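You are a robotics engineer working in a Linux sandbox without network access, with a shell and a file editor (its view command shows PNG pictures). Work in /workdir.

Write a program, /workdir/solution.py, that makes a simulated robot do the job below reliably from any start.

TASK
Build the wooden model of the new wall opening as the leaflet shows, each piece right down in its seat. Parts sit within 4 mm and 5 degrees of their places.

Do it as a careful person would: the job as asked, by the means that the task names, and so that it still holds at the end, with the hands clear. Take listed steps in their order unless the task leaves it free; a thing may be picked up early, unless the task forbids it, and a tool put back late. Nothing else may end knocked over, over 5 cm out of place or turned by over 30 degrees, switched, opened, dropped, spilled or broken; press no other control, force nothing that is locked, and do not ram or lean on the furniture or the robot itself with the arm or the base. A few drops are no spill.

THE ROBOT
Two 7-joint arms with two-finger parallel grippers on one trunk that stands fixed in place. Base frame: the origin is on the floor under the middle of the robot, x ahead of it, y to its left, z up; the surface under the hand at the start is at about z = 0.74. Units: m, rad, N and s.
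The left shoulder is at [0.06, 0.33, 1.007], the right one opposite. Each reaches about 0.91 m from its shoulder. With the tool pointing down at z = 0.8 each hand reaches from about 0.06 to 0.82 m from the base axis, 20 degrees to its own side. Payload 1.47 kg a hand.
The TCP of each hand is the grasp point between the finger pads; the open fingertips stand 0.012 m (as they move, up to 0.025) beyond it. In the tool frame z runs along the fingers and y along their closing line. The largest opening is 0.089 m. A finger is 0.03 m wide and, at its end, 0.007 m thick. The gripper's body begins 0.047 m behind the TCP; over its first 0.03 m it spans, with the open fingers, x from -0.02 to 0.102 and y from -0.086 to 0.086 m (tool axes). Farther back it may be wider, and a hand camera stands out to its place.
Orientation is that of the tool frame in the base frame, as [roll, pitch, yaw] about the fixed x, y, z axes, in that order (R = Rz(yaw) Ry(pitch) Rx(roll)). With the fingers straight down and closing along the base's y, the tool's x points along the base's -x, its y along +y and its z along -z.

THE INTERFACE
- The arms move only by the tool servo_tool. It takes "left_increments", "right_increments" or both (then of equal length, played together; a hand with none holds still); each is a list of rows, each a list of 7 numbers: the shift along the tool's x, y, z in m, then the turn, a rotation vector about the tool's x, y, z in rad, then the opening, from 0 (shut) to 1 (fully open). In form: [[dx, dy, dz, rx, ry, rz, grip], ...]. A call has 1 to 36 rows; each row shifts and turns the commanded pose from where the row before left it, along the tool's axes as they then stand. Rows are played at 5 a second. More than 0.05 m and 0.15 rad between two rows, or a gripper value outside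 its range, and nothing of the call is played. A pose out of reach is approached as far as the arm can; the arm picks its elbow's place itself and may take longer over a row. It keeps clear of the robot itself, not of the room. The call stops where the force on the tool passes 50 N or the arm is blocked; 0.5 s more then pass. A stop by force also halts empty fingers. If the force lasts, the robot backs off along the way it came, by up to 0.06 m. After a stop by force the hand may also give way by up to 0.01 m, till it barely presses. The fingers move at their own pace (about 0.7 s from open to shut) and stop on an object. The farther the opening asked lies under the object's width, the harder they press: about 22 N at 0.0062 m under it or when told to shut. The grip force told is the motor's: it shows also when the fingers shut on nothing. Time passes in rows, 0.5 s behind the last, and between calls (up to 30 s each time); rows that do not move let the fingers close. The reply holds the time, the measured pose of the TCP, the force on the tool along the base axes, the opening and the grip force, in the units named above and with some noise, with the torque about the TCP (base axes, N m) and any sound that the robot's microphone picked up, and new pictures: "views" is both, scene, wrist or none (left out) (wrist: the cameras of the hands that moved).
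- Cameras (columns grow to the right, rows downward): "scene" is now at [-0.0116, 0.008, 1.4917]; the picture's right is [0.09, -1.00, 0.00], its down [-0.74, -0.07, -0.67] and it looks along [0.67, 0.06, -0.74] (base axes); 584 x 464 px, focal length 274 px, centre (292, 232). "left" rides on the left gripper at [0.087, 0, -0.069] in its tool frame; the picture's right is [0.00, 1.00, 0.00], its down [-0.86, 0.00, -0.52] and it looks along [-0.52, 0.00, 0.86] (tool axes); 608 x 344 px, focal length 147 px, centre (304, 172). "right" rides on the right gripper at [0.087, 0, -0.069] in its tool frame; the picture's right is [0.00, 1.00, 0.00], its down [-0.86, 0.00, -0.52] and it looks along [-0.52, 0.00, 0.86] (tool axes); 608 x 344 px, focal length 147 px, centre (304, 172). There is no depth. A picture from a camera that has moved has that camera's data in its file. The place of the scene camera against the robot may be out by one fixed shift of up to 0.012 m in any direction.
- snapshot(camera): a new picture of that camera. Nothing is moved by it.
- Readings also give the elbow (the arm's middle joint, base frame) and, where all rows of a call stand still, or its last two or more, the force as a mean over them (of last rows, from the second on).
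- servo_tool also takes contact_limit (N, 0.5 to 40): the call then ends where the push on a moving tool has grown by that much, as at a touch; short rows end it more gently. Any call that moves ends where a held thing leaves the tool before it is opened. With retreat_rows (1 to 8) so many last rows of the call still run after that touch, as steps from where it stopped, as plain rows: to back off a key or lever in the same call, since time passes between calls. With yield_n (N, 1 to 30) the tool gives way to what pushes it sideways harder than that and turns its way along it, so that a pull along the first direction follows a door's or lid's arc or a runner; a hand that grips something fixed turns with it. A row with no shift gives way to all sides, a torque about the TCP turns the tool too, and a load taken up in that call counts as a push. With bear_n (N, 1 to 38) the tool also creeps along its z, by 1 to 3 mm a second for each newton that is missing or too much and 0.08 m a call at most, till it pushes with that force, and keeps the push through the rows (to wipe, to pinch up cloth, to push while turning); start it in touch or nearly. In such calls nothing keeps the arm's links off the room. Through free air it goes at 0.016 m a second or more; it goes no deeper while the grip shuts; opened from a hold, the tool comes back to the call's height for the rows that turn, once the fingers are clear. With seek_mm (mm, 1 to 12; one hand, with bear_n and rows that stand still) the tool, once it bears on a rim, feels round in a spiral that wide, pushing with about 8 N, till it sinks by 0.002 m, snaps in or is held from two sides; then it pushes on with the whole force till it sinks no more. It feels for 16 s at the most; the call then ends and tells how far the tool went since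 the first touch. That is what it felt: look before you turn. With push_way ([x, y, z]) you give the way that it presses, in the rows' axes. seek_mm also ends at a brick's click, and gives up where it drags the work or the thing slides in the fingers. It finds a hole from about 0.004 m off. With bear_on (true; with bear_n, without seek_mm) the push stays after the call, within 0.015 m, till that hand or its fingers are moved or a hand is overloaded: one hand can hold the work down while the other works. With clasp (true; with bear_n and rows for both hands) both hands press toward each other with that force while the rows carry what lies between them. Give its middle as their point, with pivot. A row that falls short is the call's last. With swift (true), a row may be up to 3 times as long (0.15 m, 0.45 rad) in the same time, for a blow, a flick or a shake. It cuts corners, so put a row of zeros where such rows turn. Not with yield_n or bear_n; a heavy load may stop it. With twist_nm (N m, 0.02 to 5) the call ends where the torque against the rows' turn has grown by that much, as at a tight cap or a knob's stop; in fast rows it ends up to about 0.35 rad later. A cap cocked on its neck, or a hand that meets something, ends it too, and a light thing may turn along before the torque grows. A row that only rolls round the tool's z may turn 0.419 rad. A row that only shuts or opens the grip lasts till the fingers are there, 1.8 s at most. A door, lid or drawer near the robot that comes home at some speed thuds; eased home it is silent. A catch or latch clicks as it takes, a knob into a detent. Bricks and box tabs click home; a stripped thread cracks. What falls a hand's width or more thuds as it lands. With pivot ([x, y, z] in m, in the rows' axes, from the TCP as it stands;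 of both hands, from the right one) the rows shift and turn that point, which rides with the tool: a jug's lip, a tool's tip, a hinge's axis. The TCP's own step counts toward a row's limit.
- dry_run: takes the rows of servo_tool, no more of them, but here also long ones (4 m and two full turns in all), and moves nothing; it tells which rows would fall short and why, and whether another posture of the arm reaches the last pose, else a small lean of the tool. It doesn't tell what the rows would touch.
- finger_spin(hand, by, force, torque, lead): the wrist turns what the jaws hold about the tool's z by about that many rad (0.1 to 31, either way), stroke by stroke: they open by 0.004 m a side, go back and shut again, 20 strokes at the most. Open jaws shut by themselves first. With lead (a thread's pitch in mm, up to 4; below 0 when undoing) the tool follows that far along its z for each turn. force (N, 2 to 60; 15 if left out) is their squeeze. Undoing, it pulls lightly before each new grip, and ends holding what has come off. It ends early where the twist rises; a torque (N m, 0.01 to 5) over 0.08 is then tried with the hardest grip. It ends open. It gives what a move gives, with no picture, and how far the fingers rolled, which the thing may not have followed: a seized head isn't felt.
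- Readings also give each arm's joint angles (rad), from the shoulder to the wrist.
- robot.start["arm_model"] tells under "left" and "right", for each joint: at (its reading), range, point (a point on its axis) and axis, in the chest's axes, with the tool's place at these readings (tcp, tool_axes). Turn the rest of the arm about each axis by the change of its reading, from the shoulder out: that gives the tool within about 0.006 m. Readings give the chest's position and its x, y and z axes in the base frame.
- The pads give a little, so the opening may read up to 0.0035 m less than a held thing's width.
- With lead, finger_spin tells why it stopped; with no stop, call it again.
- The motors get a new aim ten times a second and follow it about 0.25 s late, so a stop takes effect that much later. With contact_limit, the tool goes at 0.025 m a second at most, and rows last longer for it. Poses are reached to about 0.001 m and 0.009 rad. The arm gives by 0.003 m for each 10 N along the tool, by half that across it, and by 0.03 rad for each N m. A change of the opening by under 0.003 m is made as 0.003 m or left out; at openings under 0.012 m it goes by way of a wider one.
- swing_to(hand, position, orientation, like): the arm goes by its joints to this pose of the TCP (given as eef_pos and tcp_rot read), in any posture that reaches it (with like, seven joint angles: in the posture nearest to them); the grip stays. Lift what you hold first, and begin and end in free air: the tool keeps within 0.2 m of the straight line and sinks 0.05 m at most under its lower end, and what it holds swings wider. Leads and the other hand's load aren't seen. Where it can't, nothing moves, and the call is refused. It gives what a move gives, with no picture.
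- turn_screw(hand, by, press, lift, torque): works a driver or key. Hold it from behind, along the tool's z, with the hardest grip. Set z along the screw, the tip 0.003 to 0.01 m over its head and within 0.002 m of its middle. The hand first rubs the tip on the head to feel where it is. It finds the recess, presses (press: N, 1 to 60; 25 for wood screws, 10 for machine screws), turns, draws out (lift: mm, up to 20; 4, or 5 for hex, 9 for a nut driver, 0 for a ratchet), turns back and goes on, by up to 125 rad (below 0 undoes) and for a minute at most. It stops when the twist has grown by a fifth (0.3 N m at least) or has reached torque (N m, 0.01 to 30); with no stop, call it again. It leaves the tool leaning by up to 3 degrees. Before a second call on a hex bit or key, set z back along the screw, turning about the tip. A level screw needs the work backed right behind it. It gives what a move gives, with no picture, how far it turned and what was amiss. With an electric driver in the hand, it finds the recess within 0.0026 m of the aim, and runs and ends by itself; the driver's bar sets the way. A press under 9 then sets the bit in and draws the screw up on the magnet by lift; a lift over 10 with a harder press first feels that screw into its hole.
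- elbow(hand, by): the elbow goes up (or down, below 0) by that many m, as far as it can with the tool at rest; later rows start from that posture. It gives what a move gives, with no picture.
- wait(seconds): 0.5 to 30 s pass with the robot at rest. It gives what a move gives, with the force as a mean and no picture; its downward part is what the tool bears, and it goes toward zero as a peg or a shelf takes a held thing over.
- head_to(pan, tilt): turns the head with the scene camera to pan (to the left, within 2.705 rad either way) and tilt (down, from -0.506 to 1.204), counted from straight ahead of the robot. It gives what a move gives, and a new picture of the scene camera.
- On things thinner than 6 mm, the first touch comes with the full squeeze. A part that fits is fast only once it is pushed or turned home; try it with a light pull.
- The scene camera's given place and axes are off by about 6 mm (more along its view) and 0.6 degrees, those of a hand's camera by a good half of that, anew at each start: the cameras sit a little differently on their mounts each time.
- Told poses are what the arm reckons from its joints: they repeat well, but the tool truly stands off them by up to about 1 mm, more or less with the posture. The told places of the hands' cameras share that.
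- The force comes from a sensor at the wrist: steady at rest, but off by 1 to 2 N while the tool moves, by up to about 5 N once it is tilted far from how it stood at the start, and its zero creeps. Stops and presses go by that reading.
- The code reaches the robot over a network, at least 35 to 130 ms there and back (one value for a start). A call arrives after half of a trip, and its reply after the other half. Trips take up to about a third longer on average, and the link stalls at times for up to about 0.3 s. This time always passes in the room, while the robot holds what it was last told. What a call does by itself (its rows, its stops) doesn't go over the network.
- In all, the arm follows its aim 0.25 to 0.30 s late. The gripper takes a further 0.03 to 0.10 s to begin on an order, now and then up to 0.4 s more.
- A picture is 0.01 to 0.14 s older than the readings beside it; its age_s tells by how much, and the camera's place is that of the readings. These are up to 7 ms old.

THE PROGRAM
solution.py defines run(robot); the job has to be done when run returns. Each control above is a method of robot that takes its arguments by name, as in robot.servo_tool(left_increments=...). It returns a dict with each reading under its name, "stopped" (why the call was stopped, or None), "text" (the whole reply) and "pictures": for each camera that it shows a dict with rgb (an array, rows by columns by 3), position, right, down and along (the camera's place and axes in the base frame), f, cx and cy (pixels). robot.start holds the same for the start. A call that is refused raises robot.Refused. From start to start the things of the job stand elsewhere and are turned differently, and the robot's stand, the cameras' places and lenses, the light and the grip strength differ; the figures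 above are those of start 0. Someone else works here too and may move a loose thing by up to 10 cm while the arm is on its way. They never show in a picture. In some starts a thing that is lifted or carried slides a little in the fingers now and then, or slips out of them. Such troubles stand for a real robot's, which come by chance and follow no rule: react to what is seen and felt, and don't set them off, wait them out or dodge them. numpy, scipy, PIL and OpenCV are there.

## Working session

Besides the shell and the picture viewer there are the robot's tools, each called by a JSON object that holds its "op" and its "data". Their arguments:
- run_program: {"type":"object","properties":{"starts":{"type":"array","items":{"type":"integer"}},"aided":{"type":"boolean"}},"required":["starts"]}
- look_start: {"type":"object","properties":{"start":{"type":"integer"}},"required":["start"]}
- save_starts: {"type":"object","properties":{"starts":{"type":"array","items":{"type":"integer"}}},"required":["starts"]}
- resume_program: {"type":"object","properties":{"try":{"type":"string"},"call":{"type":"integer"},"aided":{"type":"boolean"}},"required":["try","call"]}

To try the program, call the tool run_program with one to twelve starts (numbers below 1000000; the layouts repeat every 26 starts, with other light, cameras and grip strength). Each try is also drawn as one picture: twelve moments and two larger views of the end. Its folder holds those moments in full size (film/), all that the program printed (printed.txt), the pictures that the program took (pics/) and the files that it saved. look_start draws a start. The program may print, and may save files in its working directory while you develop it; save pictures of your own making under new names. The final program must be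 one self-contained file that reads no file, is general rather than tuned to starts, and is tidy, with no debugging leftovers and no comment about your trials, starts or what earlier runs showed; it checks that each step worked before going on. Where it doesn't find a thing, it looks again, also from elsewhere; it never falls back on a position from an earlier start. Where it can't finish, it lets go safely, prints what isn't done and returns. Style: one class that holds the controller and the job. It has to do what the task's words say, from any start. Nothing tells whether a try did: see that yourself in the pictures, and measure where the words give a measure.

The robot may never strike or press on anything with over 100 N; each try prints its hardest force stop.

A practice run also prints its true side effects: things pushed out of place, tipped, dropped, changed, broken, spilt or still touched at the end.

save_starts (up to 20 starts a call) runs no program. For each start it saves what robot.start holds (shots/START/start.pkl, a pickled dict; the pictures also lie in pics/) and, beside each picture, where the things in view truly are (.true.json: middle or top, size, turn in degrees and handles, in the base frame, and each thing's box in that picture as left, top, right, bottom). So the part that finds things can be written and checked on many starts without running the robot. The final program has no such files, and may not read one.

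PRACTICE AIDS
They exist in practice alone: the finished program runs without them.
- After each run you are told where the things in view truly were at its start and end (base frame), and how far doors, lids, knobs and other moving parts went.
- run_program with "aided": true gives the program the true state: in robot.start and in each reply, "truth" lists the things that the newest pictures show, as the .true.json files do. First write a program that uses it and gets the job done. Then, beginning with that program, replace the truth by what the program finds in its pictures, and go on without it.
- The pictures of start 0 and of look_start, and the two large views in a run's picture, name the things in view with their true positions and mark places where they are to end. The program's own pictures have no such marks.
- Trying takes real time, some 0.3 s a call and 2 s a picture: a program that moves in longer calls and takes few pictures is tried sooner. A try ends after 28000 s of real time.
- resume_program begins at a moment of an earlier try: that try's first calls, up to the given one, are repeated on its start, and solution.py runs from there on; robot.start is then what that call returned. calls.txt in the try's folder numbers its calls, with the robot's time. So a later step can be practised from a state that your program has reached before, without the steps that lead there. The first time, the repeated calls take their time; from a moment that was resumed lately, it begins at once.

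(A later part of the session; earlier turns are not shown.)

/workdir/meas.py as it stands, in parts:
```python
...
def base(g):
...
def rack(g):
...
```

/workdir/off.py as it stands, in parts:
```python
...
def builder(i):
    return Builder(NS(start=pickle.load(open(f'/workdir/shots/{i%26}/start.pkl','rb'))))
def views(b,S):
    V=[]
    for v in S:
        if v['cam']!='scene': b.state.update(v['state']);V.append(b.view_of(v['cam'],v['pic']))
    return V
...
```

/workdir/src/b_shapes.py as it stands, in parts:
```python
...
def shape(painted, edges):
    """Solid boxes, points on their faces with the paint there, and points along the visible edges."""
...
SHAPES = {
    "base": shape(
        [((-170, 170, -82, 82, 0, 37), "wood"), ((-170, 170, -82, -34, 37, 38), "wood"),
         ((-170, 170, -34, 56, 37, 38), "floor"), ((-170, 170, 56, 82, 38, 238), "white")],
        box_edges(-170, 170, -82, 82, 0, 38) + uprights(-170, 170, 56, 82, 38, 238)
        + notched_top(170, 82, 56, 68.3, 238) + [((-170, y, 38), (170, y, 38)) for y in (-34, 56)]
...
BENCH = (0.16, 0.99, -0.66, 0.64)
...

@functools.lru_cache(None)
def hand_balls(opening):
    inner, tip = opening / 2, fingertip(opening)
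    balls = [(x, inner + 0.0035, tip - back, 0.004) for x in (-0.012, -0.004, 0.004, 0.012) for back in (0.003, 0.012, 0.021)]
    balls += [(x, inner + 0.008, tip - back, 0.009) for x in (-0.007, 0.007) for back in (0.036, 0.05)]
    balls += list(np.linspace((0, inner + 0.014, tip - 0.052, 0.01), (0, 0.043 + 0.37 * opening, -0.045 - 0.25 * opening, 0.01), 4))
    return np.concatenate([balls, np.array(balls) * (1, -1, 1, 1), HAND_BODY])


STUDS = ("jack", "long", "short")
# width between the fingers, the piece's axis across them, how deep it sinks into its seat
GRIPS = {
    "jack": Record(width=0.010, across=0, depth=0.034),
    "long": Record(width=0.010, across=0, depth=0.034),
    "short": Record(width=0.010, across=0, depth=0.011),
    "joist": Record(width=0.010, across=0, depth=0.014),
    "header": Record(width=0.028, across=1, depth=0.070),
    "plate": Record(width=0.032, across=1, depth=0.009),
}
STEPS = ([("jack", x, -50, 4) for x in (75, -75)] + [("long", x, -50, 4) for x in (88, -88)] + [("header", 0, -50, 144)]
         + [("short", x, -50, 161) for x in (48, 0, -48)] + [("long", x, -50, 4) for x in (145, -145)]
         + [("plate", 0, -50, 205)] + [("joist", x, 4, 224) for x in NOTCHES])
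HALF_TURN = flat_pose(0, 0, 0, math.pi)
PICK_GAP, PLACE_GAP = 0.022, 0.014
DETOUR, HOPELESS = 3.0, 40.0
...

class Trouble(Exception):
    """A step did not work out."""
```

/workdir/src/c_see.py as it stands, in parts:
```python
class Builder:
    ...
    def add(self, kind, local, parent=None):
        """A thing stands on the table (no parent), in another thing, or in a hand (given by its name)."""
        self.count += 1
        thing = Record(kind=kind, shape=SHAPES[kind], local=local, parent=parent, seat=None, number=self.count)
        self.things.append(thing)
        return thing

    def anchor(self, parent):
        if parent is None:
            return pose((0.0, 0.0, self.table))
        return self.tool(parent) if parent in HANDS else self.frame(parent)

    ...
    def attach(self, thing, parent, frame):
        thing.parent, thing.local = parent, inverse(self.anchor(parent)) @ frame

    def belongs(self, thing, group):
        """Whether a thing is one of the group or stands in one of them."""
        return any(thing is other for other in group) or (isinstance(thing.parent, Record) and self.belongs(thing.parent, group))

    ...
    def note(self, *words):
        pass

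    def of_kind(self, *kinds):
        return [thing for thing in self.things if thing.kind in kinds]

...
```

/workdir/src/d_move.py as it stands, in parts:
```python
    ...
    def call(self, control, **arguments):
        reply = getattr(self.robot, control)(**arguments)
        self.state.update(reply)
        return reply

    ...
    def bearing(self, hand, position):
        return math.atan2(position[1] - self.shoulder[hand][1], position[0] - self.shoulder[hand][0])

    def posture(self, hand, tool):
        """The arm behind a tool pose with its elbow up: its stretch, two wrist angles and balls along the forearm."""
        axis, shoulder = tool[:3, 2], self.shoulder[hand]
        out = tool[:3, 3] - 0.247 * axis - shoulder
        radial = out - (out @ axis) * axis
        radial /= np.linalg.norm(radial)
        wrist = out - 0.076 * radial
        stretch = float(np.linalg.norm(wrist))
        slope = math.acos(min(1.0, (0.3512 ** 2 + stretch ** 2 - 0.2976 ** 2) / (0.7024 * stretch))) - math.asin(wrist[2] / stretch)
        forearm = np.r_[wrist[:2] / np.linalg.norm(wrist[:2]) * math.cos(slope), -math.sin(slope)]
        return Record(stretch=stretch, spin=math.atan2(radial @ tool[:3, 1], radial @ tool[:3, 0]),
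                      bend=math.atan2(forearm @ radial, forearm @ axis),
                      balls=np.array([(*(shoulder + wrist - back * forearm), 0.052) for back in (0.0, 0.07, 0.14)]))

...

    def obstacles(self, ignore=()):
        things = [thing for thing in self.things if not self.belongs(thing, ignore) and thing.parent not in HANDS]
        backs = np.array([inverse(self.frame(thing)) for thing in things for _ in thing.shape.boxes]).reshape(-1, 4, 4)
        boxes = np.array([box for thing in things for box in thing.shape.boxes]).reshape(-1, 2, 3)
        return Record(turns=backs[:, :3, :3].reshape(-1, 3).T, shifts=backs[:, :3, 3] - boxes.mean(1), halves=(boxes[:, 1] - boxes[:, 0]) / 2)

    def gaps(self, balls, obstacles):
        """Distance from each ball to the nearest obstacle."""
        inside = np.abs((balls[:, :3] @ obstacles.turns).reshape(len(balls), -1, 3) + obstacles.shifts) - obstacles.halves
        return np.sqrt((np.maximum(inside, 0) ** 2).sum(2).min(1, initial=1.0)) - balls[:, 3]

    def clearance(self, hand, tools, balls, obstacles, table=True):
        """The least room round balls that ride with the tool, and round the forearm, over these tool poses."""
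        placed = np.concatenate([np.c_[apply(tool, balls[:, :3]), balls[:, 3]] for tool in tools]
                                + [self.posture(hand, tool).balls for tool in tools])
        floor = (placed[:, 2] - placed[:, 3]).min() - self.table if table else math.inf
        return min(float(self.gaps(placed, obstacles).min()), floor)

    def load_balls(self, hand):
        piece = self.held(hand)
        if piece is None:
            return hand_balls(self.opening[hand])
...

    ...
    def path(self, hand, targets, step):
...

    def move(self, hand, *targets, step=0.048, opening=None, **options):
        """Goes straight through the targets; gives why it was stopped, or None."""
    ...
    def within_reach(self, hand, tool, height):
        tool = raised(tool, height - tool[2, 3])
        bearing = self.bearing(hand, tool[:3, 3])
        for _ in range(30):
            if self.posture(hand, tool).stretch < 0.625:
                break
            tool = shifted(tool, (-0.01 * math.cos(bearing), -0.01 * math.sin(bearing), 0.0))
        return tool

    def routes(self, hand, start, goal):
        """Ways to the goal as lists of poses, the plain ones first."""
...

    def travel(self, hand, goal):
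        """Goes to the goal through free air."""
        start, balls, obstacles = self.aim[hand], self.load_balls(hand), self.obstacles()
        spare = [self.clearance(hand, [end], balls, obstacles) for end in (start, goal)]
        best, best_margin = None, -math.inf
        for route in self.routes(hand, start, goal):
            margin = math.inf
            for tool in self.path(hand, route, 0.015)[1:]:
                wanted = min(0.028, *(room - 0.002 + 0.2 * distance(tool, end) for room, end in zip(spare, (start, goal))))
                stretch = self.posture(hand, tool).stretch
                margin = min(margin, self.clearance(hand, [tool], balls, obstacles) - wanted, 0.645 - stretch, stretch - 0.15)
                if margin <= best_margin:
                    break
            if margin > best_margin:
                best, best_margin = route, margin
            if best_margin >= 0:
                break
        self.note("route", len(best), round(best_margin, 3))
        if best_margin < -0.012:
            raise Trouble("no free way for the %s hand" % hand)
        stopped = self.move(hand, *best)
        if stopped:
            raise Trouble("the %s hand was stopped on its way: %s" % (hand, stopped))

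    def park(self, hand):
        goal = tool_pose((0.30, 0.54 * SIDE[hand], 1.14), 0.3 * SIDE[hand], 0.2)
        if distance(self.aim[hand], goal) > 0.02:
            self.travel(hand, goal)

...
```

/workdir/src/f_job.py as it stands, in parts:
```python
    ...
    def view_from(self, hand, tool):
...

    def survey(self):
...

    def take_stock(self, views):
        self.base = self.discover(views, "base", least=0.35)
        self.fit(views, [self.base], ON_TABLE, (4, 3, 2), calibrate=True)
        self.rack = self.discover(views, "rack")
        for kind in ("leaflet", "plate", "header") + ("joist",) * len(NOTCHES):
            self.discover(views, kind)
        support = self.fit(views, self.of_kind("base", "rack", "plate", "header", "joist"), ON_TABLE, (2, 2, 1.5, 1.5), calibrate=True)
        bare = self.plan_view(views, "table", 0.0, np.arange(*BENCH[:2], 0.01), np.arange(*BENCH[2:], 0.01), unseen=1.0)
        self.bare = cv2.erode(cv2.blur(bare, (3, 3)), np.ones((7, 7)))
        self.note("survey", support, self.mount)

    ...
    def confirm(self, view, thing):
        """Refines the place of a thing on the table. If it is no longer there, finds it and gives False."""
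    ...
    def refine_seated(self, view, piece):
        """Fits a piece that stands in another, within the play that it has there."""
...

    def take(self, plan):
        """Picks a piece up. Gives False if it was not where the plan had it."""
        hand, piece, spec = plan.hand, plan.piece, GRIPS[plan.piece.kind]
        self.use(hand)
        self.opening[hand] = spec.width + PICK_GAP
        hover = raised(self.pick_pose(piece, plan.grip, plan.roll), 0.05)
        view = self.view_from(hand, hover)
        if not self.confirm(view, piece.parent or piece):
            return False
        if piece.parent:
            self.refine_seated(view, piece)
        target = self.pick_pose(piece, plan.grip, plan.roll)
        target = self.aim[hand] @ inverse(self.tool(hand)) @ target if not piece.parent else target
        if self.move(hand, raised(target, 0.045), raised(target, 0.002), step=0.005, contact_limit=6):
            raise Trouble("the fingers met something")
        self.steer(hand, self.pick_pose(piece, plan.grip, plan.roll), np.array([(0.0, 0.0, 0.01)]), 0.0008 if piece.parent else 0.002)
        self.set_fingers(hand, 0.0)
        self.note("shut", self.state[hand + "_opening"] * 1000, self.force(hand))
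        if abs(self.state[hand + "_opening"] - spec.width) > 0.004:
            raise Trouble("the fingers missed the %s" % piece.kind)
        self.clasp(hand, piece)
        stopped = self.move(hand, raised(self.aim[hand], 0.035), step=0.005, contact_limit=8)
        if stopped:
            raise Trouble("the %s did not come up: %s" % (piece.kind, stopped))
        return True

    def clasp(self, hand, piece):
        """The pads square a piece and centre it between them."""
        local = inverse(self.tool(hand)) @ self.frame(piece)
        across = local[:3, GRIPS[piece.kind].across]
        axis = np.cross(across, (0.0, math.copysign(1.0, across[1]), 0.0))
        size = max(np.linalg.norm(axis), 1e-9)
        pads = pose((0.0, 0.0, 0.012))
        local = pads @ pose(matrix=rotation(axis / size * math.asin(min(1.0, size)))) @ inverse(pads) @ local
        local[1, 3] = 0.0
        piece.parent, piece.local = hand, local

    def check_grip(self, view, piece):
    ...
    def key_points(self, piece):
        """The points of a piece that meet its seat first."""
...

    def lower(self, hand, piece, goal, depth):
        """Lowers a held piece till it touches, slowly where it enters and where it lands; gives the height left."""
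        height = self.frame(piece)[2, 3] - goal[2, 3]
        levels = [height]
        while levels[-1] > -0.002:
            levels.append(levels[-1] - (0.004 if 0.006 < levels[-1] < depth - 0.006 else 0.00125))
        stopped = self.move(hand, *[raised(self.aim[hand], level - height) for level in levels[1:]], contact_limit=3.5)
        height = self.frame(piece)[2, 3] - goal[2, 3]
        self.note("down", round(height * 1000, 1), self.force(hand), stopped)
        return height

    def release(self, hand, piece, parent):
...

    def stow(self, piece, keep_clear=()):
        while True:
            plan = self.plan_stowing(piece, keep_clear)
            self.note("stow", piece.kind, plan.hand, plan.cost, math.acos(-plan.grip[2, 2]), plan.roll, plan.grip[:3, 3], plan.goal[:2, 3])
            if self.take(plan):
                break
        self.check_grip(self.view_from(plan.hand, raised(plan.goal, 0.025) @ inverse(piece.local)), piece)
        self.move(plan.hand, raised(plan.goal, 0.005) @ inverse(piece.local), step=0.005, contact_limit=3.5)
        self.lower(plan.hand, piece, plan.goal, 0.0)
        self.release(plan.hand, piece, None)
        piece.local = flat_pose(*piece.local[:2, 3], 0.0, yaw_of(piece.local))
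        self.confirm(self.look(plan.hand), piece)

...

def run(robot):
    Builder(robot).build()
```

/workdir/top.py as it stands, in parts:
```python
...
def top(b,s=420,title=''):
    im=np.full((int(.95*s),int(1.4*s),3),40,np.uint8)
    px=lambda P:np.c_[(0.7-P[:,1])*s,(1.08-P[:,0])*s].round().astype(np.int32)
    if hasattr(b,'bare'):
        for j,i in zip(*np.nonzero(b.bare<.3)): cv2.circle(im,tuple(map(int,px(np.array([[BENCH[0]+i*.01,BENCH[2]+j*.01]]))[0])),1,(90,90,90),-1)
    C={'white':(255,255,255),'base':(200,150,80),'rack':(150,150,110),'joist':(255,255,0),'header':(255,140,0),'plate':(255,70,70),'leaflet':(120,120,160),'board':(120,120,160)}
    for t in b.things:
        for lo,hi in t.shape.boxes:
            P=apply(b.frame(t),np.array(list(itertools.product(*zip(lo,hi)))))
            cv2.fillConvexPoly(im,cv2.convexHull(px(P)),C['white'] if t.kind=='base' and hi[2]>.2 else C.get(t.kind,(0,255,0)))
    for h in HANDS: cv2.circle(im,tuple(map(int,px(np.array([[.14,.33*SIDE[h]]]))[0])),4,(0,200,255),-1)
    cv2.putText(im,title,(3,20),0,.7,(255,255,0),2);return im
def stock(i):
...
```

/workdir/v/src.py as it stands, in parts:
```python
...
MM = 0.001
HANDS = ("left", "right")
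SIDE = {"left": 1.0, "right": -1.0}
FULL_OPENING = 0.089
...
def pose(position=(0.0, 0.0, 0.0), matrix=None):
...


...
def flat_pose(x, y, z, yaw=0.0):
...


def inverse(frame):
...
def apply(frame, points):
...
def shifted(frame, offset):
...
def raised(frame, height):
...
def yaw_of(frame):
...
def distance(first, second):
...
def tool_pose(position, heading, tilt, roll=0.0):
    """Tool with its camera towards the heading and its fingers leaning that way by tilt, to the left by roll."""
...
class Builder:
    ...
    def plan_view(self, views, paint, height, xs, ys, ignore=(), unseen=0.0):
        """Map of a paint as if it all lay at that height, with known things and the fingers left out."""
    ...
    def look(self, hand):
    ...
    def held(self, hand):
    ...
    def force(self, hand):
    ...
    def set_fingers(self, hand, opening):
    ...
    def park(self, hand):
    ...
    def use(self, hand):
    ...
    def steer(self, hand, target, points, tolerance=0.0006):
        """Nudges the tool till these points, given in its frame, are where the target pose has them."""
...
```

```bash
cd /workdir
python - <<'E'
s=open('src/b_shapes.py').read()
a=s.index('@functools.lru_cache(None)\ndef grips_for');b=s.index('class Trouble')
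s=s[:a]+'''@functools.lru_cache(None)
def grips_for(kind, far):
    """Ways to hold a piece, the best first. With a swing, the fingers turn it on the table as they shut."""
    size, spec = SHAPES[kind].high, SPECS[kind]
    length = 1 - spec.across
    shares = (0.0,) if kind in STUDS else (0.0, 0.3, -0.3, 0.55, -0.55, 0.8, -0.8) if far else (0.0, 0.25, -0.25, 0.5, -0.5)
    swings = (0.0, 0.25, -0.25, 0.5, -0.5, 0.7, -0.7) if far and kind not in STUDS else (0.0,)
    result = []
    for flip, share, tilt, swing in itertools.product((0, 1), shares, np.arange(0.0, 0.95 if far else 0.75, 0.1), swings):
        if swing and tilt < 0.35:
            continue
        position = np.zeros(3)
        position[length] = share * size[length]
        position[2] = size[2] - 0.012 * (kind != "short") if kind in STUDS else 0.003 + 0.0245 * math.cos(tilt) + 0.016 * math.sin(tilt)
        tool = tool_pose(position, (length / 2 + flip) * math.pi, tilt)
        pads = apply(tool, (0.0, 0.0, 0.02)) * (1, 1, 0)
        if abs(pads[length]) < size[length] - 0.008:
            result.append(Record(cost=4 * (tilt - 0.25) ** 2 + 12 * abs(position[length]) + 3 * abs(swing), tool=tool, across=spec.across,
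                                 width=spec.width, swing=flat_pose(*pads, swing) @ pose(-pads),
                                 opening=min(FULL_OPENING, (spec.width + 0.045 * abs(math.sin(swing))) / math.cos(swing) + PICK_GAP)))
    return sorted(result, key=lambda grip: grip.cost)


'''+s[b:]
s=s.replace('GRIPS = {','SPECS = {')
open('src/b_shapes.py','w').write(s)

s=open('src/c_see.py').read()
s=s.replace("parent=parent, seat=None, number","parent=parent, seat=None, grip=None, number")
open('src/c_see.py','w').write(s)

s=open('src/d_move.py').read()
a=s.index('        slope = math.acos');b=s.index('    def obstacles')
s=s[:a]+'''        slope = math.acos(min(1.0, (0.035 + stretch ** 2) / (0.7024 * stretch))) - math.asin(wrist[2] / stretch) + 0.222
        x, y = wrist[:2] / np.linalg.norm(wrist[:2])
        forearm = np.array([(x * math.cos(slope), y * math.cos(slope), -math.sin(slope)), (-y, x, 0.0)])
        return Record(stretch=stretch, spin=math.atan2(radial @ tool[:3, 1], radial @ tool[:3, 0]),
                      bend=math.atan2(forearm[0] @ radial, forearm[0] @ axis),
                      balls=np.c_[shoulder + wrist + FOREARM[:, :2] @ forearm, FOREARM[:, 2]])

    def strain(self, hand, tool):
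        """How awkward a tool pose is for an arm; infinite where it is out of reach."""
        arm = self.posture(hand, tool)
        if not 0.19 < arm.stretch < 0.64 or abs(arm.spin) > 2.5 or tool[1, 3] * SIDE[hand] < -0.26:
            return math.inf
        return 2000 * max(0.0, arm.stretch - 0.6) ** 2 + 0.08 * arm.spin ** 2 + 3 * max(0.0, 0.13 - arm.bend)

'''+s[b:]
a=s.index('    def travel');b=s.index('    def park')
s=s[:a]+'''    def best_route(self, hand, goal):
        start, balls, obstacles = self.aim[hand], self.load_balls(hand), self.obstacles()
        spare = [self.clearance(hand, [end], balls, obstacles) for end in (start, goal)]
        best, best_margin = None, -math.inf
        for route in self.routes(hand, start, goal):
            margin = math.inf
            for tool in self.path(hand, route, 0.015)[1:]:
                wanted = min(0.028, *(room - 0.002 + 0.2 * distance(tool, end) for room, end in zip(spare, (start, goal))))
                stretch = self.posture(hand, tool).stretch
                margin = min(margin, self.clearance(hand, [tool], balls, obstacles) - wanted, 0.645 - stretch, stretch - 0.17)
                if margin <= best_margin:
                    break
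            if margin > best_margin:
                best, best_margin = route, margin
            if best_margin >= 0:
                break
        self.note("route", len(best), round(best_margin, 3))
        if best_margin < -0.018:
            raise Trouble("no free way for the %s hand" % hand)
        return best

    def travel(self, hand, goal):
        """Goes to the goal through free air."""
        stopped = self.move(hand, *self.best_route(hand, goal))
        if stopped:
            raise Trouble("the %s hand was stopped on its way: %s" % (hand, stopped))

    def straighten(self, hand, goal):
        """The elbow drifts sideways as the arm works; high over the goal, it is swung back up."""
        if abs(self.state[hand + "_joint angles"][2]) < 0.25:
            return
        high = self.within_reach(hand, goal, CRUISE + max(0.0, self.load_depth(hand, goal)))
        self.travel(hand, high)
        angles = self.state[hand + "_joint angles"]
        like = [-SIDE[hand] * self.bearing(hand, high[:3, 3]), 0.3, 0.0, angles[3], 0.0, angles[5], 0.0]
        try:
            self.call("swing_to", hand=hand, position=high[:3, 3].tolist(), like=like,
                      orientation=Rotation.from_matrix(high[:3, :3]).as_euler("xyz").tolist())
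        except self.robot.Refused:
            return
        self.aim[hand] = self.tool(hand)

    def load_depth(self, hand, tool):
        """How far what a hand holds hangs below its fingertips."""
        return tool[2, 3] - 0.025 - apply(tool, self.load_balls(hand)[:, :3])[:, 2].min()

'''+s[b:]
s=s.replace("stretch < 0.625","stretch < 0.62")
open('src/d_move.py','w').write(s)
s=open('src/b_shapes.py').read()
s=s.replace('''

@functools.lru_cache(None)
def hand_balls''','''
# The forearm as balls: ahead of the wrist, to its left, radius.
FOREARM = np.array([(back, 0, 48) for back in (0, -70, -140, -210, -280)] + [(back, 50, 40) for back in (0, -70)]) * MM
CRUISE = 1.12


@functools.lru_cache(None)
def hand_balls''')
open('src/b_shapes.py','w').write(s)
E
cat > src/e_plan.py <<'E'
    # ---- planning

    def seat_frame(self, seat):
        return self.frame(self.base) @ seat.local

    def seat_frames(self, seat):
        frame = self.seat_frame(seat)
        return [frame] if seat.kind == "plate" else [frame, frame @ HALF_TURN]

    def loose(self):
        return [thing for thing in self.of_kind(*SPECS) if thing.parent is None]

    def spare(self, kind):
        return [piece for piece in self.of_kind(kind) if piece.seat is None]

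    def stance_cost(self, hand, tool, heights, opening, obstacles):
        """What it costs to come straight down on a tool pose from these heights."""
        tools = [raised(tool, height) for height in heights]
        cost = max(self.strain(hand, each) for each in tools)
        if cost < math.inf:
            room = self.clearance(hand, tools, hand_balls(opening), obstacles, table=False)
            cost += math.inf if room < 0.002 else 100 * max(0.0, 0.012 - room)
        return cost

    def pick_pose(self, piece, grip):
        return self.frame(piece) @ grip.swing @ grip.tool

    def pick_cost(self, hand, piece, grip, obstacles):
        tool = self.pick_pose(piece, grip)
        cost = self.stance_cost(hand, tool, (0.0, 0.025, 0.05), grip.opening, obstacles)
        if cost < math.inf and piece.parent is None:
            body = piece.shape.balls
            swung = np.c_[apply(self.frame(piece) @ grip.swing, body[:, :3]), body[:, 3]]
            way_in = [self.within_reach(hand, tool, tool[2, 3] + height) for height in (0.1, 0.15, 0.2, 0.26)]
            cost += 150 * max(0.0, 0.015 - self.clearance(hand, way_in, hand_balls(grip.opening), obstacles))
            cost += math.inf if abs(yaw_of(grip.swing)) > 0.1 and self.gaps(swung, obstacles).min() < 0.008 else 0.0
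        return cost

    def place_cost(self, hand, kind, tool, width, obstacles):
        return self.stance_cost(hand, tool, (0.0, 0.025, SPECS[kind].depth + 0.025), width + PLACE_GAP, obstacles)

    def best_transfer(self, piece, goals, far=False, pick=True):
        """The cheapest hand and grip to take a piece (if pick) and bring it to one of the goal frames (if any)."""
        obstacles, best = self.obstacles([piece]), Record(cost=math.inf)
        for grip in grips_for(piece.kind, far):
            if grip.cost > best.cost:
                break
            for hand in HANDS:
                cost = grip.cost + (self.pick_cost(hand, piece, grip, obstacles) if pick else 0.0)
                for goal in goals or [None]:
                    total = cost
                    if goal is not None and cost < best.cost:
                        total += self.place_cost(hand, piece.kind, goal @ grip.tool, grip.width, obstacles)
                    if total < best.cost:
                        best = Record(cost=total, hand=hand, piece=piece, grip=grip, goal=goal)
        return best

    def plan_for(self, seat):
        """The best piece and grip for a seat. A piece that can't go there in one move is first to be laid elsewhere."""
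        plans = [self.best_transfer(piece, self.seat_frames(seat)) for piece in self.spare(seat.kind)] + [Record(cost=math.inf)]
        if min(plan.cost for plan in plans) > DETOUR and seat.kind not in STUDS:
            for piece in self.spare(seat.kind):
                cost = self.best_transfer(piece, [], far=True).cost + self.best_transfer(piece, self.seat_frames(seat), pick=False).cost
                plans.append(Record(cost=DETOUR + cost, piece=piece, goal=None))
        return min(plans, key=lambda plan: plan.cost)

    def rehearse(self, stand, cleared=()):
        """Thinks the build through with the model at that stand: its cost, and the pieces to fetch beforehand."""
        kept = [(thing, thing.parent, thing.local, thing.seat) for thing in self.things]
        self.base.local = stand
        for piece in cleared:
            piece.local = raised(piece.local, -2.0)
        cost, fetch = 0.0, []
        for seat in self.seats:
            if seat.piece is None:
                piece = next((piece for piece in cleared if piece.kind == seat.kind and piece.seat is None), None)
                plan = self.best_transfer(piece, self.seat_frames(seat), pick=False) if piece else self.plan_for(seat)
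                cost += min(plan.cost, HOPELESS)
                if plan.cost < math.inf:
                    fetch += [plan.piece] * (plan.goal is None)
                    plan.piece.parent, plan.piece.local, plan.piece.seat = self.base, seat.local, seat
        for thing, *state in kept:
            thing.parent, thing.local, thing.seat = state
        return cost, fetch

    def footprint(self, thing):
        return apply(self.frame(thing), thing.shape.points)[:, :2]

    def room_along(self, way, points):
        """For each shift of the model on its way, how far its floor stays from these points on the table."""
        offsets = (points - self.base.local[:2, 3] - way[:, None, :2]) @ self.base.local[:2, :2]
        return np.linalg.norm(np.maximum(np.abs(offsets) - self.base.shape.high[:2], 0.0), axis=2).min(1)

    def ways_to(self, shift):
        """The straight way for the model and those round a corner, as shifts a short step apart."""
        for corner in (shift / 2, shift * (1, 0, 0), shift * (1, 0.5, 0), shift * (0, 1, 0)):
            legs = [np.linspace(start, end, 2 + int(np.linalg.norm(end - start) / 0.025))
                    for start, end in ((np.zeros(3), corner), (corner, shift))]
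            yield np.concatenate([legs[0], legs[1][1:]])

    def approaches(self, piece):
        """The cheapest picks of a piece if the model were not there, each with the balls that the arm then fills."""
        obstacles, result = self.obstacles([piece, self.base]), []
        for grip, hand in itertools.product(grips_for(piece.kind, True), HANDS):
            cost = grip.cost + self.pick_cost(hand, piece, grip, obstacles)
            if cost < math.inf:
                tool = self.pick_pose(piece, grip)
                tools = [self.within_reach(hand, tool, tool[2, 3] + height) for height in (0.0, 0.07, 0.15, 0.23)]
                result.append((cost, self.placed(hand, tools, hand_balls(grip.opening)[::3])))
        return sorted(result, key=lambda entry: entry[0])[:25]

    def awkwardness(self, stand, approaches):
        """A quick guess at how hard the build is with the model at that stand."""
        frame, cost = self.anchor(None) @ stand, 0.0
        nearer = min(HANDS, key=lambda hand: abs(self.shoulder[hand][1] - self.rack.local[1, 3]))
        for seat in self.seats:
            tools = [raised(frame @ seat.local @ grip.tool, SPECS[seat.kind].depth + 0.025) for grip in grips_for(seat.kind, False)[:6]]
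            stretches = [self.posture(hand, tool).stretch for hand in ([nearer] if seat.kind in STUDS else HANDS) for tool in tools]
            cost += 30 * max(0.0, min(stretches) - 0.58) * (seat.piece is None)
        model = self.solids([(frame, self.base.shape.boxes)])
        for picks in approaches:
            cost += min([HOPELESS] + [price + 300 * max(0.0, 0.02 - self.gaps(balls, model).min()) for price, balls in picks])
        return cost

    def choose_stand(self):
        """A way to slide the model so that every piece is easily reached, with the pieces that lie in that way."""
        here = self.base.local
        best = Record(cost=self.rehearse(here)[0], way=None, cleared=[])
        reach = [(piece, self.best_transfer(piece, [], far=True).cost) for piece in self.loose()]
        hard = [piece for piece, cost in reach if cost > 1.5]
        self.note("stand here", best.cost, len(hard))
        if best.cost < 12 and not hard:
            return best
        approaches = [self.approaches(piece) for piece in hard]
        fixed = np.concatenate([self.clutter] + [self.footprint(thing) for thing in self.of_kind("rack", "leaflet")])
        options = []
        for x, y in itertools.product(np.arange(0.35, 0.71, 0.035), np.arange(-0.245, 0.25, 0.035)):
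            shift, choices = np.r_[(x, y) - here[:2, 3], 0.0], []
            for way in self.ways_to(shift) if np.linalg.norm(shift) > 0.04 else ():
                lengths = np.r_[0.0, np.cumsum(np.linalg.norm(np.diff(way, axis=0), axis=1))]
                room = self.room_along(way, fixed)
                if (room >= np.minimum(0.025, room[0] - 0.003 + 0.1 * lengths)).all():
                    rooms = [self.room_along(way, self.footprint(piece)) for piece, _ in reach]
                    cleared = [entry for entry, room in zip(reach, rooms) if room[1:].min() < min(0.02, room[0]) or room[-1] < 0.03]
                    effort = DETOUR + 10 * lengths[-1] + sum(DETOUR + cost for _, cost in cleared)
                    choices.append(Record(way=way, cleared=[piece for piece, _ in cleared], effort=effort))
            option = min(choices, key=lambda each: each.effort, default=None)
            if option and option.effort < best.cost:
                option.guess = option.effort + self.awkwardness(shifted(here, shift), approaches)
                options.append(option)
        for option in sorted(options, key=lambda each: each.guess)[:6]:
            option.cost = option.effort + self.rehearse(shifted(here, option.way[-1]), option.cleared)[0]
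            self.note("stand", (here[:3, 3] + option.way[-1])[:2], len(option.cleared), option.guess, option.cost)
            if option.cost < best.cost:
                best = option
        return best

    def bare_places(self, piece, way=None):
        """Frames on the table where a piece may be laid, clear of the model's way, the handiest first."""
        obstacles, places = self.obstacles([piece]), []
        for x, y, yaw in itertools.product(np.arange(0.27, 0.62, 0.04), np.arange(-0.48, 0.52, 0.04), np.arange(4) * math.pi / 4):
            frame = flat_pose(x, y, self.table, yaw)
            points = apply(frame, piece.shape.balls[:, :3])
            room = self.gaps(np.c_[points, piece.shape.balls[:, 3]], obstacles).min()
            if way is not None:
                room = min(room, self.room_along(way, points[:, :2]).min() - 0.02)
            if room > 0.035 and np.linalg.norm(points[::3, None, :2] - self.clutter, axis=2).min() > 0.04:
                span = min(abs(np.linalg.norm(frame[:2, 3] - self.shoulder[hand][:2]) - 0.42) for hand in HANDS)
                places.append((3 * span + 10 * max(0.0, 0.09 - room) + 0.5 * distance(frame, self.frame(piece)), frame))
        return [frame for _, frame in sorted(places, key=lambda place: place[0])[:80]]

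    def plan_stowing(self, piece, way=None):
        """A transfer of a piece to a bare place on the table from which it is easily taken."""
        easiest = self.best_transfer(piece, [], far=True).cost
        if easiest == math.inf:
            raise Trouble("the %s is out of reach" % piece.kind)
        seat = next(seat for seat in self.seats if seat.kind == piece.kind and seat.piece is None)
        parent, here, stand = piece.parent, piece.local, self.base.local
        plans = [Record(cost=math.inf)]
        for frame in self.bare_places(piece, way):
            self.attach(piece, None, frame)
            self.base.local = stand if way is None else shifted(stand, way[-1])
            onward = self.best_transfer(piece, self.seat_frames(seat)).cost - self.best_transfer(piece, self.seat_frames(seat), pick=False).cost
            piece.parent, piece.local, self.base.local = parent, here, stand
            if onward < DETOUR - 1:
                plans.append(self.best_transfer(piece, [frame, frame @ HALF_TURN], far=True))
                plans[-1].cost += onward
                if plans[-1].cost < easiest + 0.7 or len(plans) > 12:
                    break
        best = min(plans, key=lambda plan: plan.cost)
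        if best.cost == math.inf:
            raise Trouble("no room on the table for the %s" % piece.kind)
        return best

    def plan_pull(self, way):
        """A grip on the wall's top from which a hand can pull the model along its way, or the first part of it."""
        frame, best = self.frame(self.base), Record(cost=math.inf)
        obstacles = self.solids([(self.frame(thing), thing.shape.boxes) for thing in self.things if thing is not self.base])
        rolls = (0.0, 0.15, 0.3, 0.45) if way[1] @ frame[:3, 1] < 0 else (0.0,)
        for along, flip, tilt, roll in itertools.product(np.linspace(-0.14, 0.14, 9), (0, 1), (0.0, 0.2, 0.4, 0.6), rolls):
            place = (along, 0.069, 0.238 - (0.005 if roll else 0.018))
            tool = frame @ tool_pose(place, flip * math.pi, tilt, roll * (1 - 2 * flip))
            for hand, stroke in itertools.product(HANDS, [way[:4]] if roll or abs(along) > 0.08 else [way, way[:len(way) // 2 + 1]]):
                cost = 100 * along ** 2 + tilt + 6 * roll + 2 * (len(stroke) < len(way))
                if cost < best.cost:
                    cost += self.stance_cost(hand, tool, (0.0, 0.03, 0.065), 0.06, obstacles)
                if cost < best.cost:
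                    cost += max(self.stance_cost(hand, shifted(tool, shift), (0.0, 0.065), 0.06, obstacles) for shift in stroke[::-2])
                if cost < best.cost:
                    best = Record(cost=cost, hand=hand, grip=inverse(frame) @ tool, stroke=stroke, roll=roll)
        if best.cost == math.inf:
            raise Trouble("the model is out of reach")
        return best

E
python - <<'E'
s=open('/workdir/src/d_move.py').read()
a=s.index('    def obstacles');b=s.index('    def gaps')
s=s[:a]+'''    def solids(self, placed_boxes):
        backs = np.array([inverse(frame) for frame, boxes in placed_boxes for _ in boxes]).reshape(-1, 4, 4)
        boxes = np.array([box for _, boxes in placed_boxes for box in boxes]).reshape(-1, 2, 3)
        return Record(turns=backs[:, :3, :3].reshape(-1, 3).T, shifts=backs[:, :3, 3] - boxes.mean(1), halves=(boxes[:, 1] - boxes[:, 0]) / 2)

    def obstacles(self, ignore=()):
        return self.solids([(self.frame(thing), thing.shape.boxes) for thing in self.things
                            if not self.belongs(thing, ignore) and thing.parent not in HANDS])

'''+s[b:]
a=s.index('    def clearance');b=s.index('        floor = (placed')
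s=s[:a]+'''    def placed(self, hand, tools, balls):
        """Balls that ride with the tool, and those of the forearm, at each of these tool poses."""
        return np.concatenate([np.c_[apply(tool, balls[:, :3]), balls[:, 3]] for tool in tools]
                              + [self.posture(hand, tool).balls for tool in tools])

    def clearance(self, hand, tools, balls, obstacles, table=True):
        placed = self.placed(hand, tools, balls)
'''+s[b:]
open('/workdir/src/d_move.py','w').write(s)
E
```

```text
(no output)
```

```bash
cd /workdir && python - <<'E'
s=open('src/f_job.py').read()
s=s.replace('GRIPS','SPECS')
old=s[s.index('        bare = self.plan_view'):s.index('        self.note("survey"')]
s=s.replace(old,'''        xs, ys = np.arange(*BENCH[:2], 0.01), np.arange(*BENCH[2:], 0.01)
        bare = cv2.blur(self.plan_view(views, "table", 0.0, xs, ys, unseen=1.0), (3, 3))
        bare[:, :3] = bare[0] = bare[-1] = 0.0
        rows, columns = np.nonzero(bare[::2, ::2] < 0.3)
        balls = np.c_[xs[2 * columns], ys[2 * rows], np.full(len(rows), self.table), np.zeros(len(rows))]
        self.clutter = balls[self.gaps(balls, self.obstacles()) > 0.04, :2]
''')
a=s.index('    def take(self');b=s.index('    def clasp')
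s=s[:a]+'''    def take(self, plan):
        """Picks a piece up. Gives False if it was not where the plan had it."""
        hand, piece, grip = plan.hand, plan.piece, plan.grip
        self.note("take", piece.kind, hand, plan.cost, math.acos(-grip.tool[2, 2]), yaw_of(grip.swing), grip.tool[:3, 3])
        self.use(hand)
        self.opening[hand] = grip.opening
        hover = raised(self.pick_pose(piece, grip), 0.05)
        self.straighten(hand, hover)
        view = self.view_from(hand, hover)
        if not self.confirm(view, piece.parent or piece):
            return False
        if piece.parent:
            self.refine_seated(view, piece)
        target = self.pick_pose(piece, grip)
        aim = self.aim[hand] @ inverse(self.tool(hand)) @ target
        if self.move(hand, raised(aim, 0.045), raised(aim, 0.002), step=0.005, contact_limit=6):
            raise Trouble("the fingers met something")
        self.steer(hand, target, np.array([(0.0, 0.0, 0.01)]), 0.0008 if piece.parent else 0.002)
        self.set_fingers(hand, 0.0)
        self.note("shut", self.state[hand + "_opening"] * 1000, self.force(hand))
        if abs(self.state[hand + "_opening"] - grip.width) > 0.004:
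            raise Trouble("the fingers missed the %s" % piece.kind)
        self.clasp(hand, piece, grip)
        stopped = self.move(hand, raised(self.aim[hand], 0.035), step=0.005, contact_limit=8)
        if stopped:
            raise Trouble("the %s did not come up: %s" % (piece.kind, stopped))
        return True

'''+s[b:]
s=s.replace('def clasp(self, hand, piece):','def clasp(self, hand, piece, grip):').replace("across = local[:3, SPECS[piece.kind].across]","across = local[:3, grip.across]")
s=s.replace("piece.parent, piece.local = hand, local","piece.parent, piece.local, piece.grip = hand, local, grip")
s=s.replace("across = SPECS[piece.kind].across\n        leeway[across], leeway[3 + across] = 0.0003, 0.015","across = piece.grip.across\n        leeway[across], leeway[3 + across] = 0.0003, 0.005 if piece.kind in STUDS else 0.015")
s=s.replace("for level in levels[1:]], contact_limit=3.5)","for level in levels[1:]], contact_limit=5)")
s=s.replace("self.set_fingers(hand, SPECS[piece.kind].width + PLACE_GAP)","self.set_fingers(hand, piece.grip.width + PLACE_GAP)")
a=s.index('    def stow');b=s.index('def run(robot)')
s=s[:a]+'''    def stow(self, piece, way=None):
        while True:
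            plan = self.plan_stowing(piece, way)
            self.note("stow", plan.goal[:2, 3])
            if self.take(plan):
                break
        self.check_grip(self.view_from(plan.hand, raised(plan.goal, 0.025) @ inverse(piece.local)), piece)
        self.move(plan.hand, raised(plan.goal, 0.005) @ inverse(piece.local), step=0.005, contact_limit=3.5)
        self.lower(plan.hand, piece, plan.goal, 0.0)
        self.release(plan.hand, piece, None)
        piece.local = flat_pose(*piece.local[:2, 3], 0.0, yaw_of(piece.local))
        self.confirm(self.look(plan.hand), piece)

    def pull(self, way):
        """Slides the model over the table by its wall, bearing part of its weight so that it doesn't tip."""
        plan = self.plan_pull(way)
        hand = plan.hand
        self.note("pull", hand, plan.cost, plan.grip[:3, 3], plan.roll, plan.stroke[-1])
        self.use(hand)
        self.opening[hand] = 0.06
        hover = raised(self.frame(self.base) @ plan.grip, 0.065)
        self.straighten(hand, hover)
        if not self.confirm(self.view_from(hand, hover), self.base):
            return
        if self.move(hand, self.frame(self.base) @ plan.grip, step=0.005, contact_limit=6):
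            raise Trouble("the fingers met the wall")
        unloaded, start = self.force(hand)[2], self.tool(hand)
        self.set_fingers(hand, 0.0)
        for shift in [np.zeros(3)] * 3 + list(np.diff(plan.stroke, axis=0)):
            lift = np.clip(((4.0 if plan.roll else 8.5) - unloaded + self.force(hand)[2]) / 3000, -0.003, 0.003)
            stopped = self.move(hand, shifted(self.aim[hand], shift + (0.0, 0.0, lift)), step=0.007)
            self.note("  drag", self.force(hand), self.state[hand + "_torque"], self.state[hand + "_opening"] * 1000, (self.tool(hand) - start)[:3, 3] * 1000)
            if stopped or np.linalg.norm(self.force(hand)[:2]) > 16:
                break
        self.base.local = shifted(self.base.local, (self.tool(hand) - start)[:3, 3] * (1, 1, 0))
        self.move(hand, raised(self.aim[hand], start[2, 3] - self.tool(hand)[2, 3]), step=0.002)
        self.set_fingers(hand, 0.06)
        self.move(hand, raised(self.aim[hand], 0.065), step=0.015)
        self.confirm(self.look(hand), self.base)

    def prepare(self):
        for _ in range(8):
            choice = self.choose_stand()
            if choice.way is None:
                break
            for piece in choice.cleared:
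                self.stow(piece, choice.way)
            self.pull(choice.way)
        for piece in self.rehearse(self.base.local)[1]:
            self.stow(piece)

    def aim_frame(self, view, seat):
        """Where a piece is to go, given how the pieces that it meets really stand."""
        frame = self.seat_frame(seat)
        shifts = []
        for piece in [each.piece for each in self.seats if each.piece and each.kind == SPECS[seat.kind].meets]:
            nominal = piece.local
            support = self.refine_seated(view, piece)
            point = piece.shape.high * (0, 0, 1) if piece.kind == "long" else apply(inverse(self.frame(self.base) @ nominal), frame[:3, 3])
            shifts += [apply(piece.local, point) - apply(nominal, point)] * (support > 0.45)
            piece.local = nominal
        x, y, _ = np.mean(shifts, axis=0) if shifts else np.zeros(3)
        if seat.kind == "joist":
            return frame @ flat_pose(x / 2, y / 2, 0.0, x / (2 * SHAPES["joist"].high[1]))
        return frame @ pose((x, y, 0.0))

    def insert(self, hand, piece, seat):
        depth, obstacles = SPECS[piece.kind].depth, self.obstacles()
        flip = inverse(self.seat_frame(seat)) @ min(self.seat_frames(seat), key=lambda frame: self.place_cost(
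            hand, piece.kind, frame @ inverse(piece.local), piece.grip.width, obstacles))
        for offset in ((0, 0), (0, 0), (0, 1.5), (0, -1.5), (1.5, 0), (-1.5, 0)):
            view = self.view_from(hand, raised(self.seat_frame(seat) @ flip, depth + 0.018) @ inverse(piece.local))
            self.check_grip(view, piece)
            if not self.confirm(view, self.base):
                continue
            goal = self.aim_frame(view, seat) @ pose(np.r_[offset, 0] * MM) @ flip
            entry = raised(goal, depth + 0.003) @ inverse(piece.local)
            self.move(hand, self.aim[hand] @ inverse(self.tool(hand)) @ entry, step=0.008)
            self.steer(hand, entry, apply(piece.local, self.key_points(piece)))
            height = self.lower(hand, piece, goal, depth)
            if height < 0.003:
                break
            self.move(hand, raised(self.aim[hand], depth + 0.012 - height), step=0.005)
        else:
            raise Trouble("the %s won't go into its seat" % piece.kind)
        self.release(hand, piece, self.base)
        piece.local, piece.seat, seat.piece = seat.local @ flip, seat, piece
        view = self.look(hand)
        self.confirm(view, self.base)
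        self.refine_seated(view, piece)
        piece.local = seat.local @ flip

    def install(self, seat):
        for hand in HANDS:
            if self.held(hand):
                return self.insert(hand, self.held(hand), seat)
        plan = self.plan_for(seat)
        if plan.cost == math.inf:
            raise Trouble("no %s within reach" % seat.kind)
        if plan.goal is None:
            self.stow(plan.piece)
        else:
            self.take(plan)

    def finish(self):
        for seat in self.seats:
            while seat.piece is None:
                self.install(seat)
        for hand in HANDS:
            self.park(hand)

    def build(self):
        self.survey()
        self.prepare()
        self.finish()


'''+s[b:]
open('src/f_job.py','w').write(s)
s=open('src/b_shapes.py').read()
a=s.index('# width between the fingers');b=s.index('STEPS = ')
s=s[:a]+'''# Width between the fingers, the piece's axis across them, how deep it sinks into its seat, the pieces that it meets there.
SPECS = {
    "jack": Record(width=0.010, across=0, depth=0.034, meets=None),
    "long": Record(width=0.010, across=0, depth=0.034, meets=None),
    "short": Record(width=0.010, across=0, depth=0.011, meets="header"),
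    "joist": Record(width=0.010, across=0, depth=0.014, meets="plate"),
    "header": Record(width=0.028, across=1, depth=0.070, meets="long"),
    "plate": Record(width=0.032, across=1, depth=0.009, meets="long"),
}
'''+s[b:]
open('src/b_shapes.py','w').write(s)
s=open('top.py').read()
a=s.index("    if hasattr(b,'bare')");b=s.index("    C={")
s=s[:a]+"    for u in px(b.clutter): cv2.circle(im,tuple(map(int,u)),2,(110,110,110),-1)\n"+s[b:]
open('top.py','w').write(s.replace('GRIPS','SPECS'))
E
cat > t4.py <<'E'
from top import *
import os
for i in map(int,sys.argv[1:]):
    f=f'v/stock{i}.pkl'
    if not os.path.exists(f):
        b=builder(i);b.take_stock(views(b,survey(i)));pickle.dump({k:v for k,v in vars(b).items() if k!='robot'},open(f,'wb'))
    b=stock(i);t1=time.time();N=[];b.note=lambda *w:N.append(w)
    o=f'{i} {b.base.local[:2,3]} {math.degrees(yaw_of(b.base.local)):.0f}'
    def stow(p,kc=None):
        pl=b.plan_stowing(p,kc);T=b.pick_pose(p,pl.grip);st=b.posture(pl.hand,T).stretch;b.attach(p,None,pl.goal);return f' [{p.kind[0]}{pl.hand[0]} {pl.cost:.1f}'+(f' t{math.acos(-T[2,2]):.1f} s{yaw_of(pl.grip.swing):.1f} st{st:.3f}' if pl.cost>1.5 else '')+']'
    try:
        for k in range(8):
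            N.clear();c=b.choose_stand();o+=' | %.0f'%N[0][1]
            if c.way is None: break
            o+=f' >{b.base.local[:2,3]+c.way[-1,:2]}'
            for p in c.cleared: o+=stow(p,c.way)
            pl=b.plan_pull(c.way);o+=f' pull {pl.hand[0]} a{pl.grip[0,3]:.2f} r{pl.roll} {len(pl.stroke)}/{len(c.way)}';b.base.local=shifted(b.base.local,pl.stroke[-1])
        for p in b.rehearse(b.base.local)[1]: o+=stow(p)
        o+=' final %.1f'%b.rehearse(b.base.local)[0]
    except Trouble as e: o+=' TROUBLE '+str(e)
    print(o,'%.0fs'%(time.time()-t1),flush=True);np.save(f'v/top{i}.npy',top(b,300,str(i)))
E
export OMP_NUM_THREADS=1 OPENBLAS_NUM_THREADS=1 && rm -f v/stock*.pkl && (python t4.py 0 1 2 3 4 5 6 7 8 9 10 11 12 > v/o1.txt 2>&1 & python t4.py 13 14 15 16 17 18 19 20 21 22 23 24 25 > v/o2.txt 2>&1; wait); cat v/o1.txt v/o2.txt
```

```text
0 [ 0.64 -0.01] -90 | 288 >[0.35 0.  ] [pr 0.4] [jl 0.4] pull r a0.07 r0.0 13/13 | 247 final 247.1 7s
1 [ 0.7  -0.07] -88 | 289 >[ 0.6  -0.07] [pr 0.4] pull r a0.04 r0.45 4/7 | 248 >[ 0.6  -0.07] pull r a-0.00 r0.15 4/5 | 209 final 208.9 11s
2 [ 0.66 -0.1 ] -90 | 327 >[ 0.46 -0.1 ] [pr 0.4] pull r a0.00 r0.15 4/11 | 290 [jl 3.4 t0.7 s0.2 st0.616] final 284.4 9s
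3 [ 0.62 -0.1 ] 84 | 402 >[ 0.46 -0.14] [pl 0.2] pull r a0.00 r0.0 9/9 | 369 [hr 5.7 t0.9 s-0.7 st0.621] final 361.5 19s
4 [ 0.85 -0.12] 38 | 568 >[ 0.46 -0.1 ] [pr 0.2] [jl 0.1] pull r a-0.04 r0.0 17/17 | 282 final 282.4 10s
5 [ 0.63 -0.1 ] -92 | 363 >[ 0.39 -0.07] [pl 0.1] [jr 0.4] pull r a0.03 r0.0 13/13 | 289 [jl 3.5 t0.7 s0.5 st0.613] final 283.1 10s
6 [ 0.77 -0.07] 51 | 347 >[ 0.46 -0.1 ] [pl 0.1] pull r a0.00 r0.0 15/15 | 245 final 245.0 8s
7 [ 0.77 -0.06] 23 | 448 >[ 0.46 -0.07] [pr 1.1] [jl 0.3] pull r a-0.04 r0.0 15/15 | 282 final 282.5 8s
8 [ 0.62 -0.09] -89 | 328 >[ 0.46 -0.1 ] [pl 1.3] [jr 0.4] pull r a0.00 r0.0 9/9 | 285 final 285.1 7s
9 [ 0.62 -0.07] -85 | 324 >[ 0.42 -0.07] [pl 0.2] pull l a-0.03 r0.0 9/9 | 286 [jr 2.2 t0.5 s0.5 st0.607] final 281.6 9s
10 [0.79 0.03] 85 | 445 >[0.42 0.  ] [pr 1.0] [jl 0.2] [jr 0.3] pull r a-0.07 r0.0 17/17 | 168 final 167.6 8s
11 [ 0.74 -0.08] -92 | 297 [jl 0.3] [jl 0.5] final 294.6 8s
12 [ 0.62 -0.07] -90 | 248 >[ 0.53 -0.1 ] [pl 1.8 t0.2 s0.0 st0.442] pull r a0.00 r0.0 7/7 | 209 final 209.3 8s
13 [ 0.65 -0.08] -92 | 287 >[ 0.49 -0.07] [pr 0.4] pull r a0.07 r0.0 9/9 | 208 [hl 3.5 t0.7 s0.2 st0.618] final 202.4 8s
14 [ 0.71 -0.08] -85 | 292 >[ 0.56 -0.07] [pr 0.4] pull r a0.04 r0.45 4/7 | 209 [jl 0.2] final 206.2 7s
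15 [ 0.73 -0.01] 5 | 405 >[ 0.49 -0.1 ] [pr 0.2] pull l a-0.00 r0.0 13/13 | 207 final 207.1 6s
16 [0.62 0.05] -90 | 369 [jr 5.1 t0.8 s-0.2 st0.608] final 361.4 4s
17 [ 0.62 -0.03] -84 | 326 >[ 0.39 -0.03] [pr 0.5] [jl 0.0] pull l a-0.03 r0.0 11/11 | 287 final 286.8 7s
18 [ 0.6  -0.09] -87 | 332 [pl 4.6 t0.7 s0.0 st0.615] final 325.7 8s
19 [ 0.75 -0.02] -96 | 338 >[ 0.56 -0.03] [pr 0.2] pull r a0.07 r0.45 4/9 | 286 >[ 0.56 -0.03] pull r a0.07 r0.15 4/7 | 247 >[ 0.56 -0.03] pull r a0.00 r0.0 5/5 | 207 final 207.0 12s
20 [ 0.63 -0.06] -94 | 329 >[ 0.42 -0.1 ] [pl 1.1] [jr 0.3] pull r a0.00 r0.0 11/11 | 287 final 287.1 8s
21 [ 0.74 -0.14] -88 | 293 >[ 0.56 -0.1 ] [pl 0.4] [jl 0.1] [jr 0.2] pull r a0.04 r0.45 4/9 | 211 >[ 0.53 -0.14] pull r a0.00 r0.3 4/7 | 208 [jl 0.0] final 208.1 14s
22 [ 0.66 -0.12] 174 | 325 >[ 0.49 -0.1 ] [pr 0.2] pull r a0.00 r0.0 9/9 | 209 [jr 2.8 t0.6 s-0.5 st0.608] final 203.1 10s
23 [ 0.75 -0.09] -38 | 333 >[ 0.56 -0.07] [pr 0.2] pull l a-0.07 r0.0 9/9 | 210 [jl 0.2] [jl 0.4] final 210.4 10s
24 [0.77 0.01] -179 | 523 >[0.42 0.  ] [pr 0.5] pull r a0.00 r0.0 17/17 | 164 final 163.9 7s
25 [ 0.61 -0.04] -94 | 402 >[ 0.39 -0.03] [pr 0.5] [jl 0.1] pull r a-0.00 r0.0 11/11 | 367 [jr 3.8 t0.8 s-0.5 st0.607] final 361.0 8s
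```

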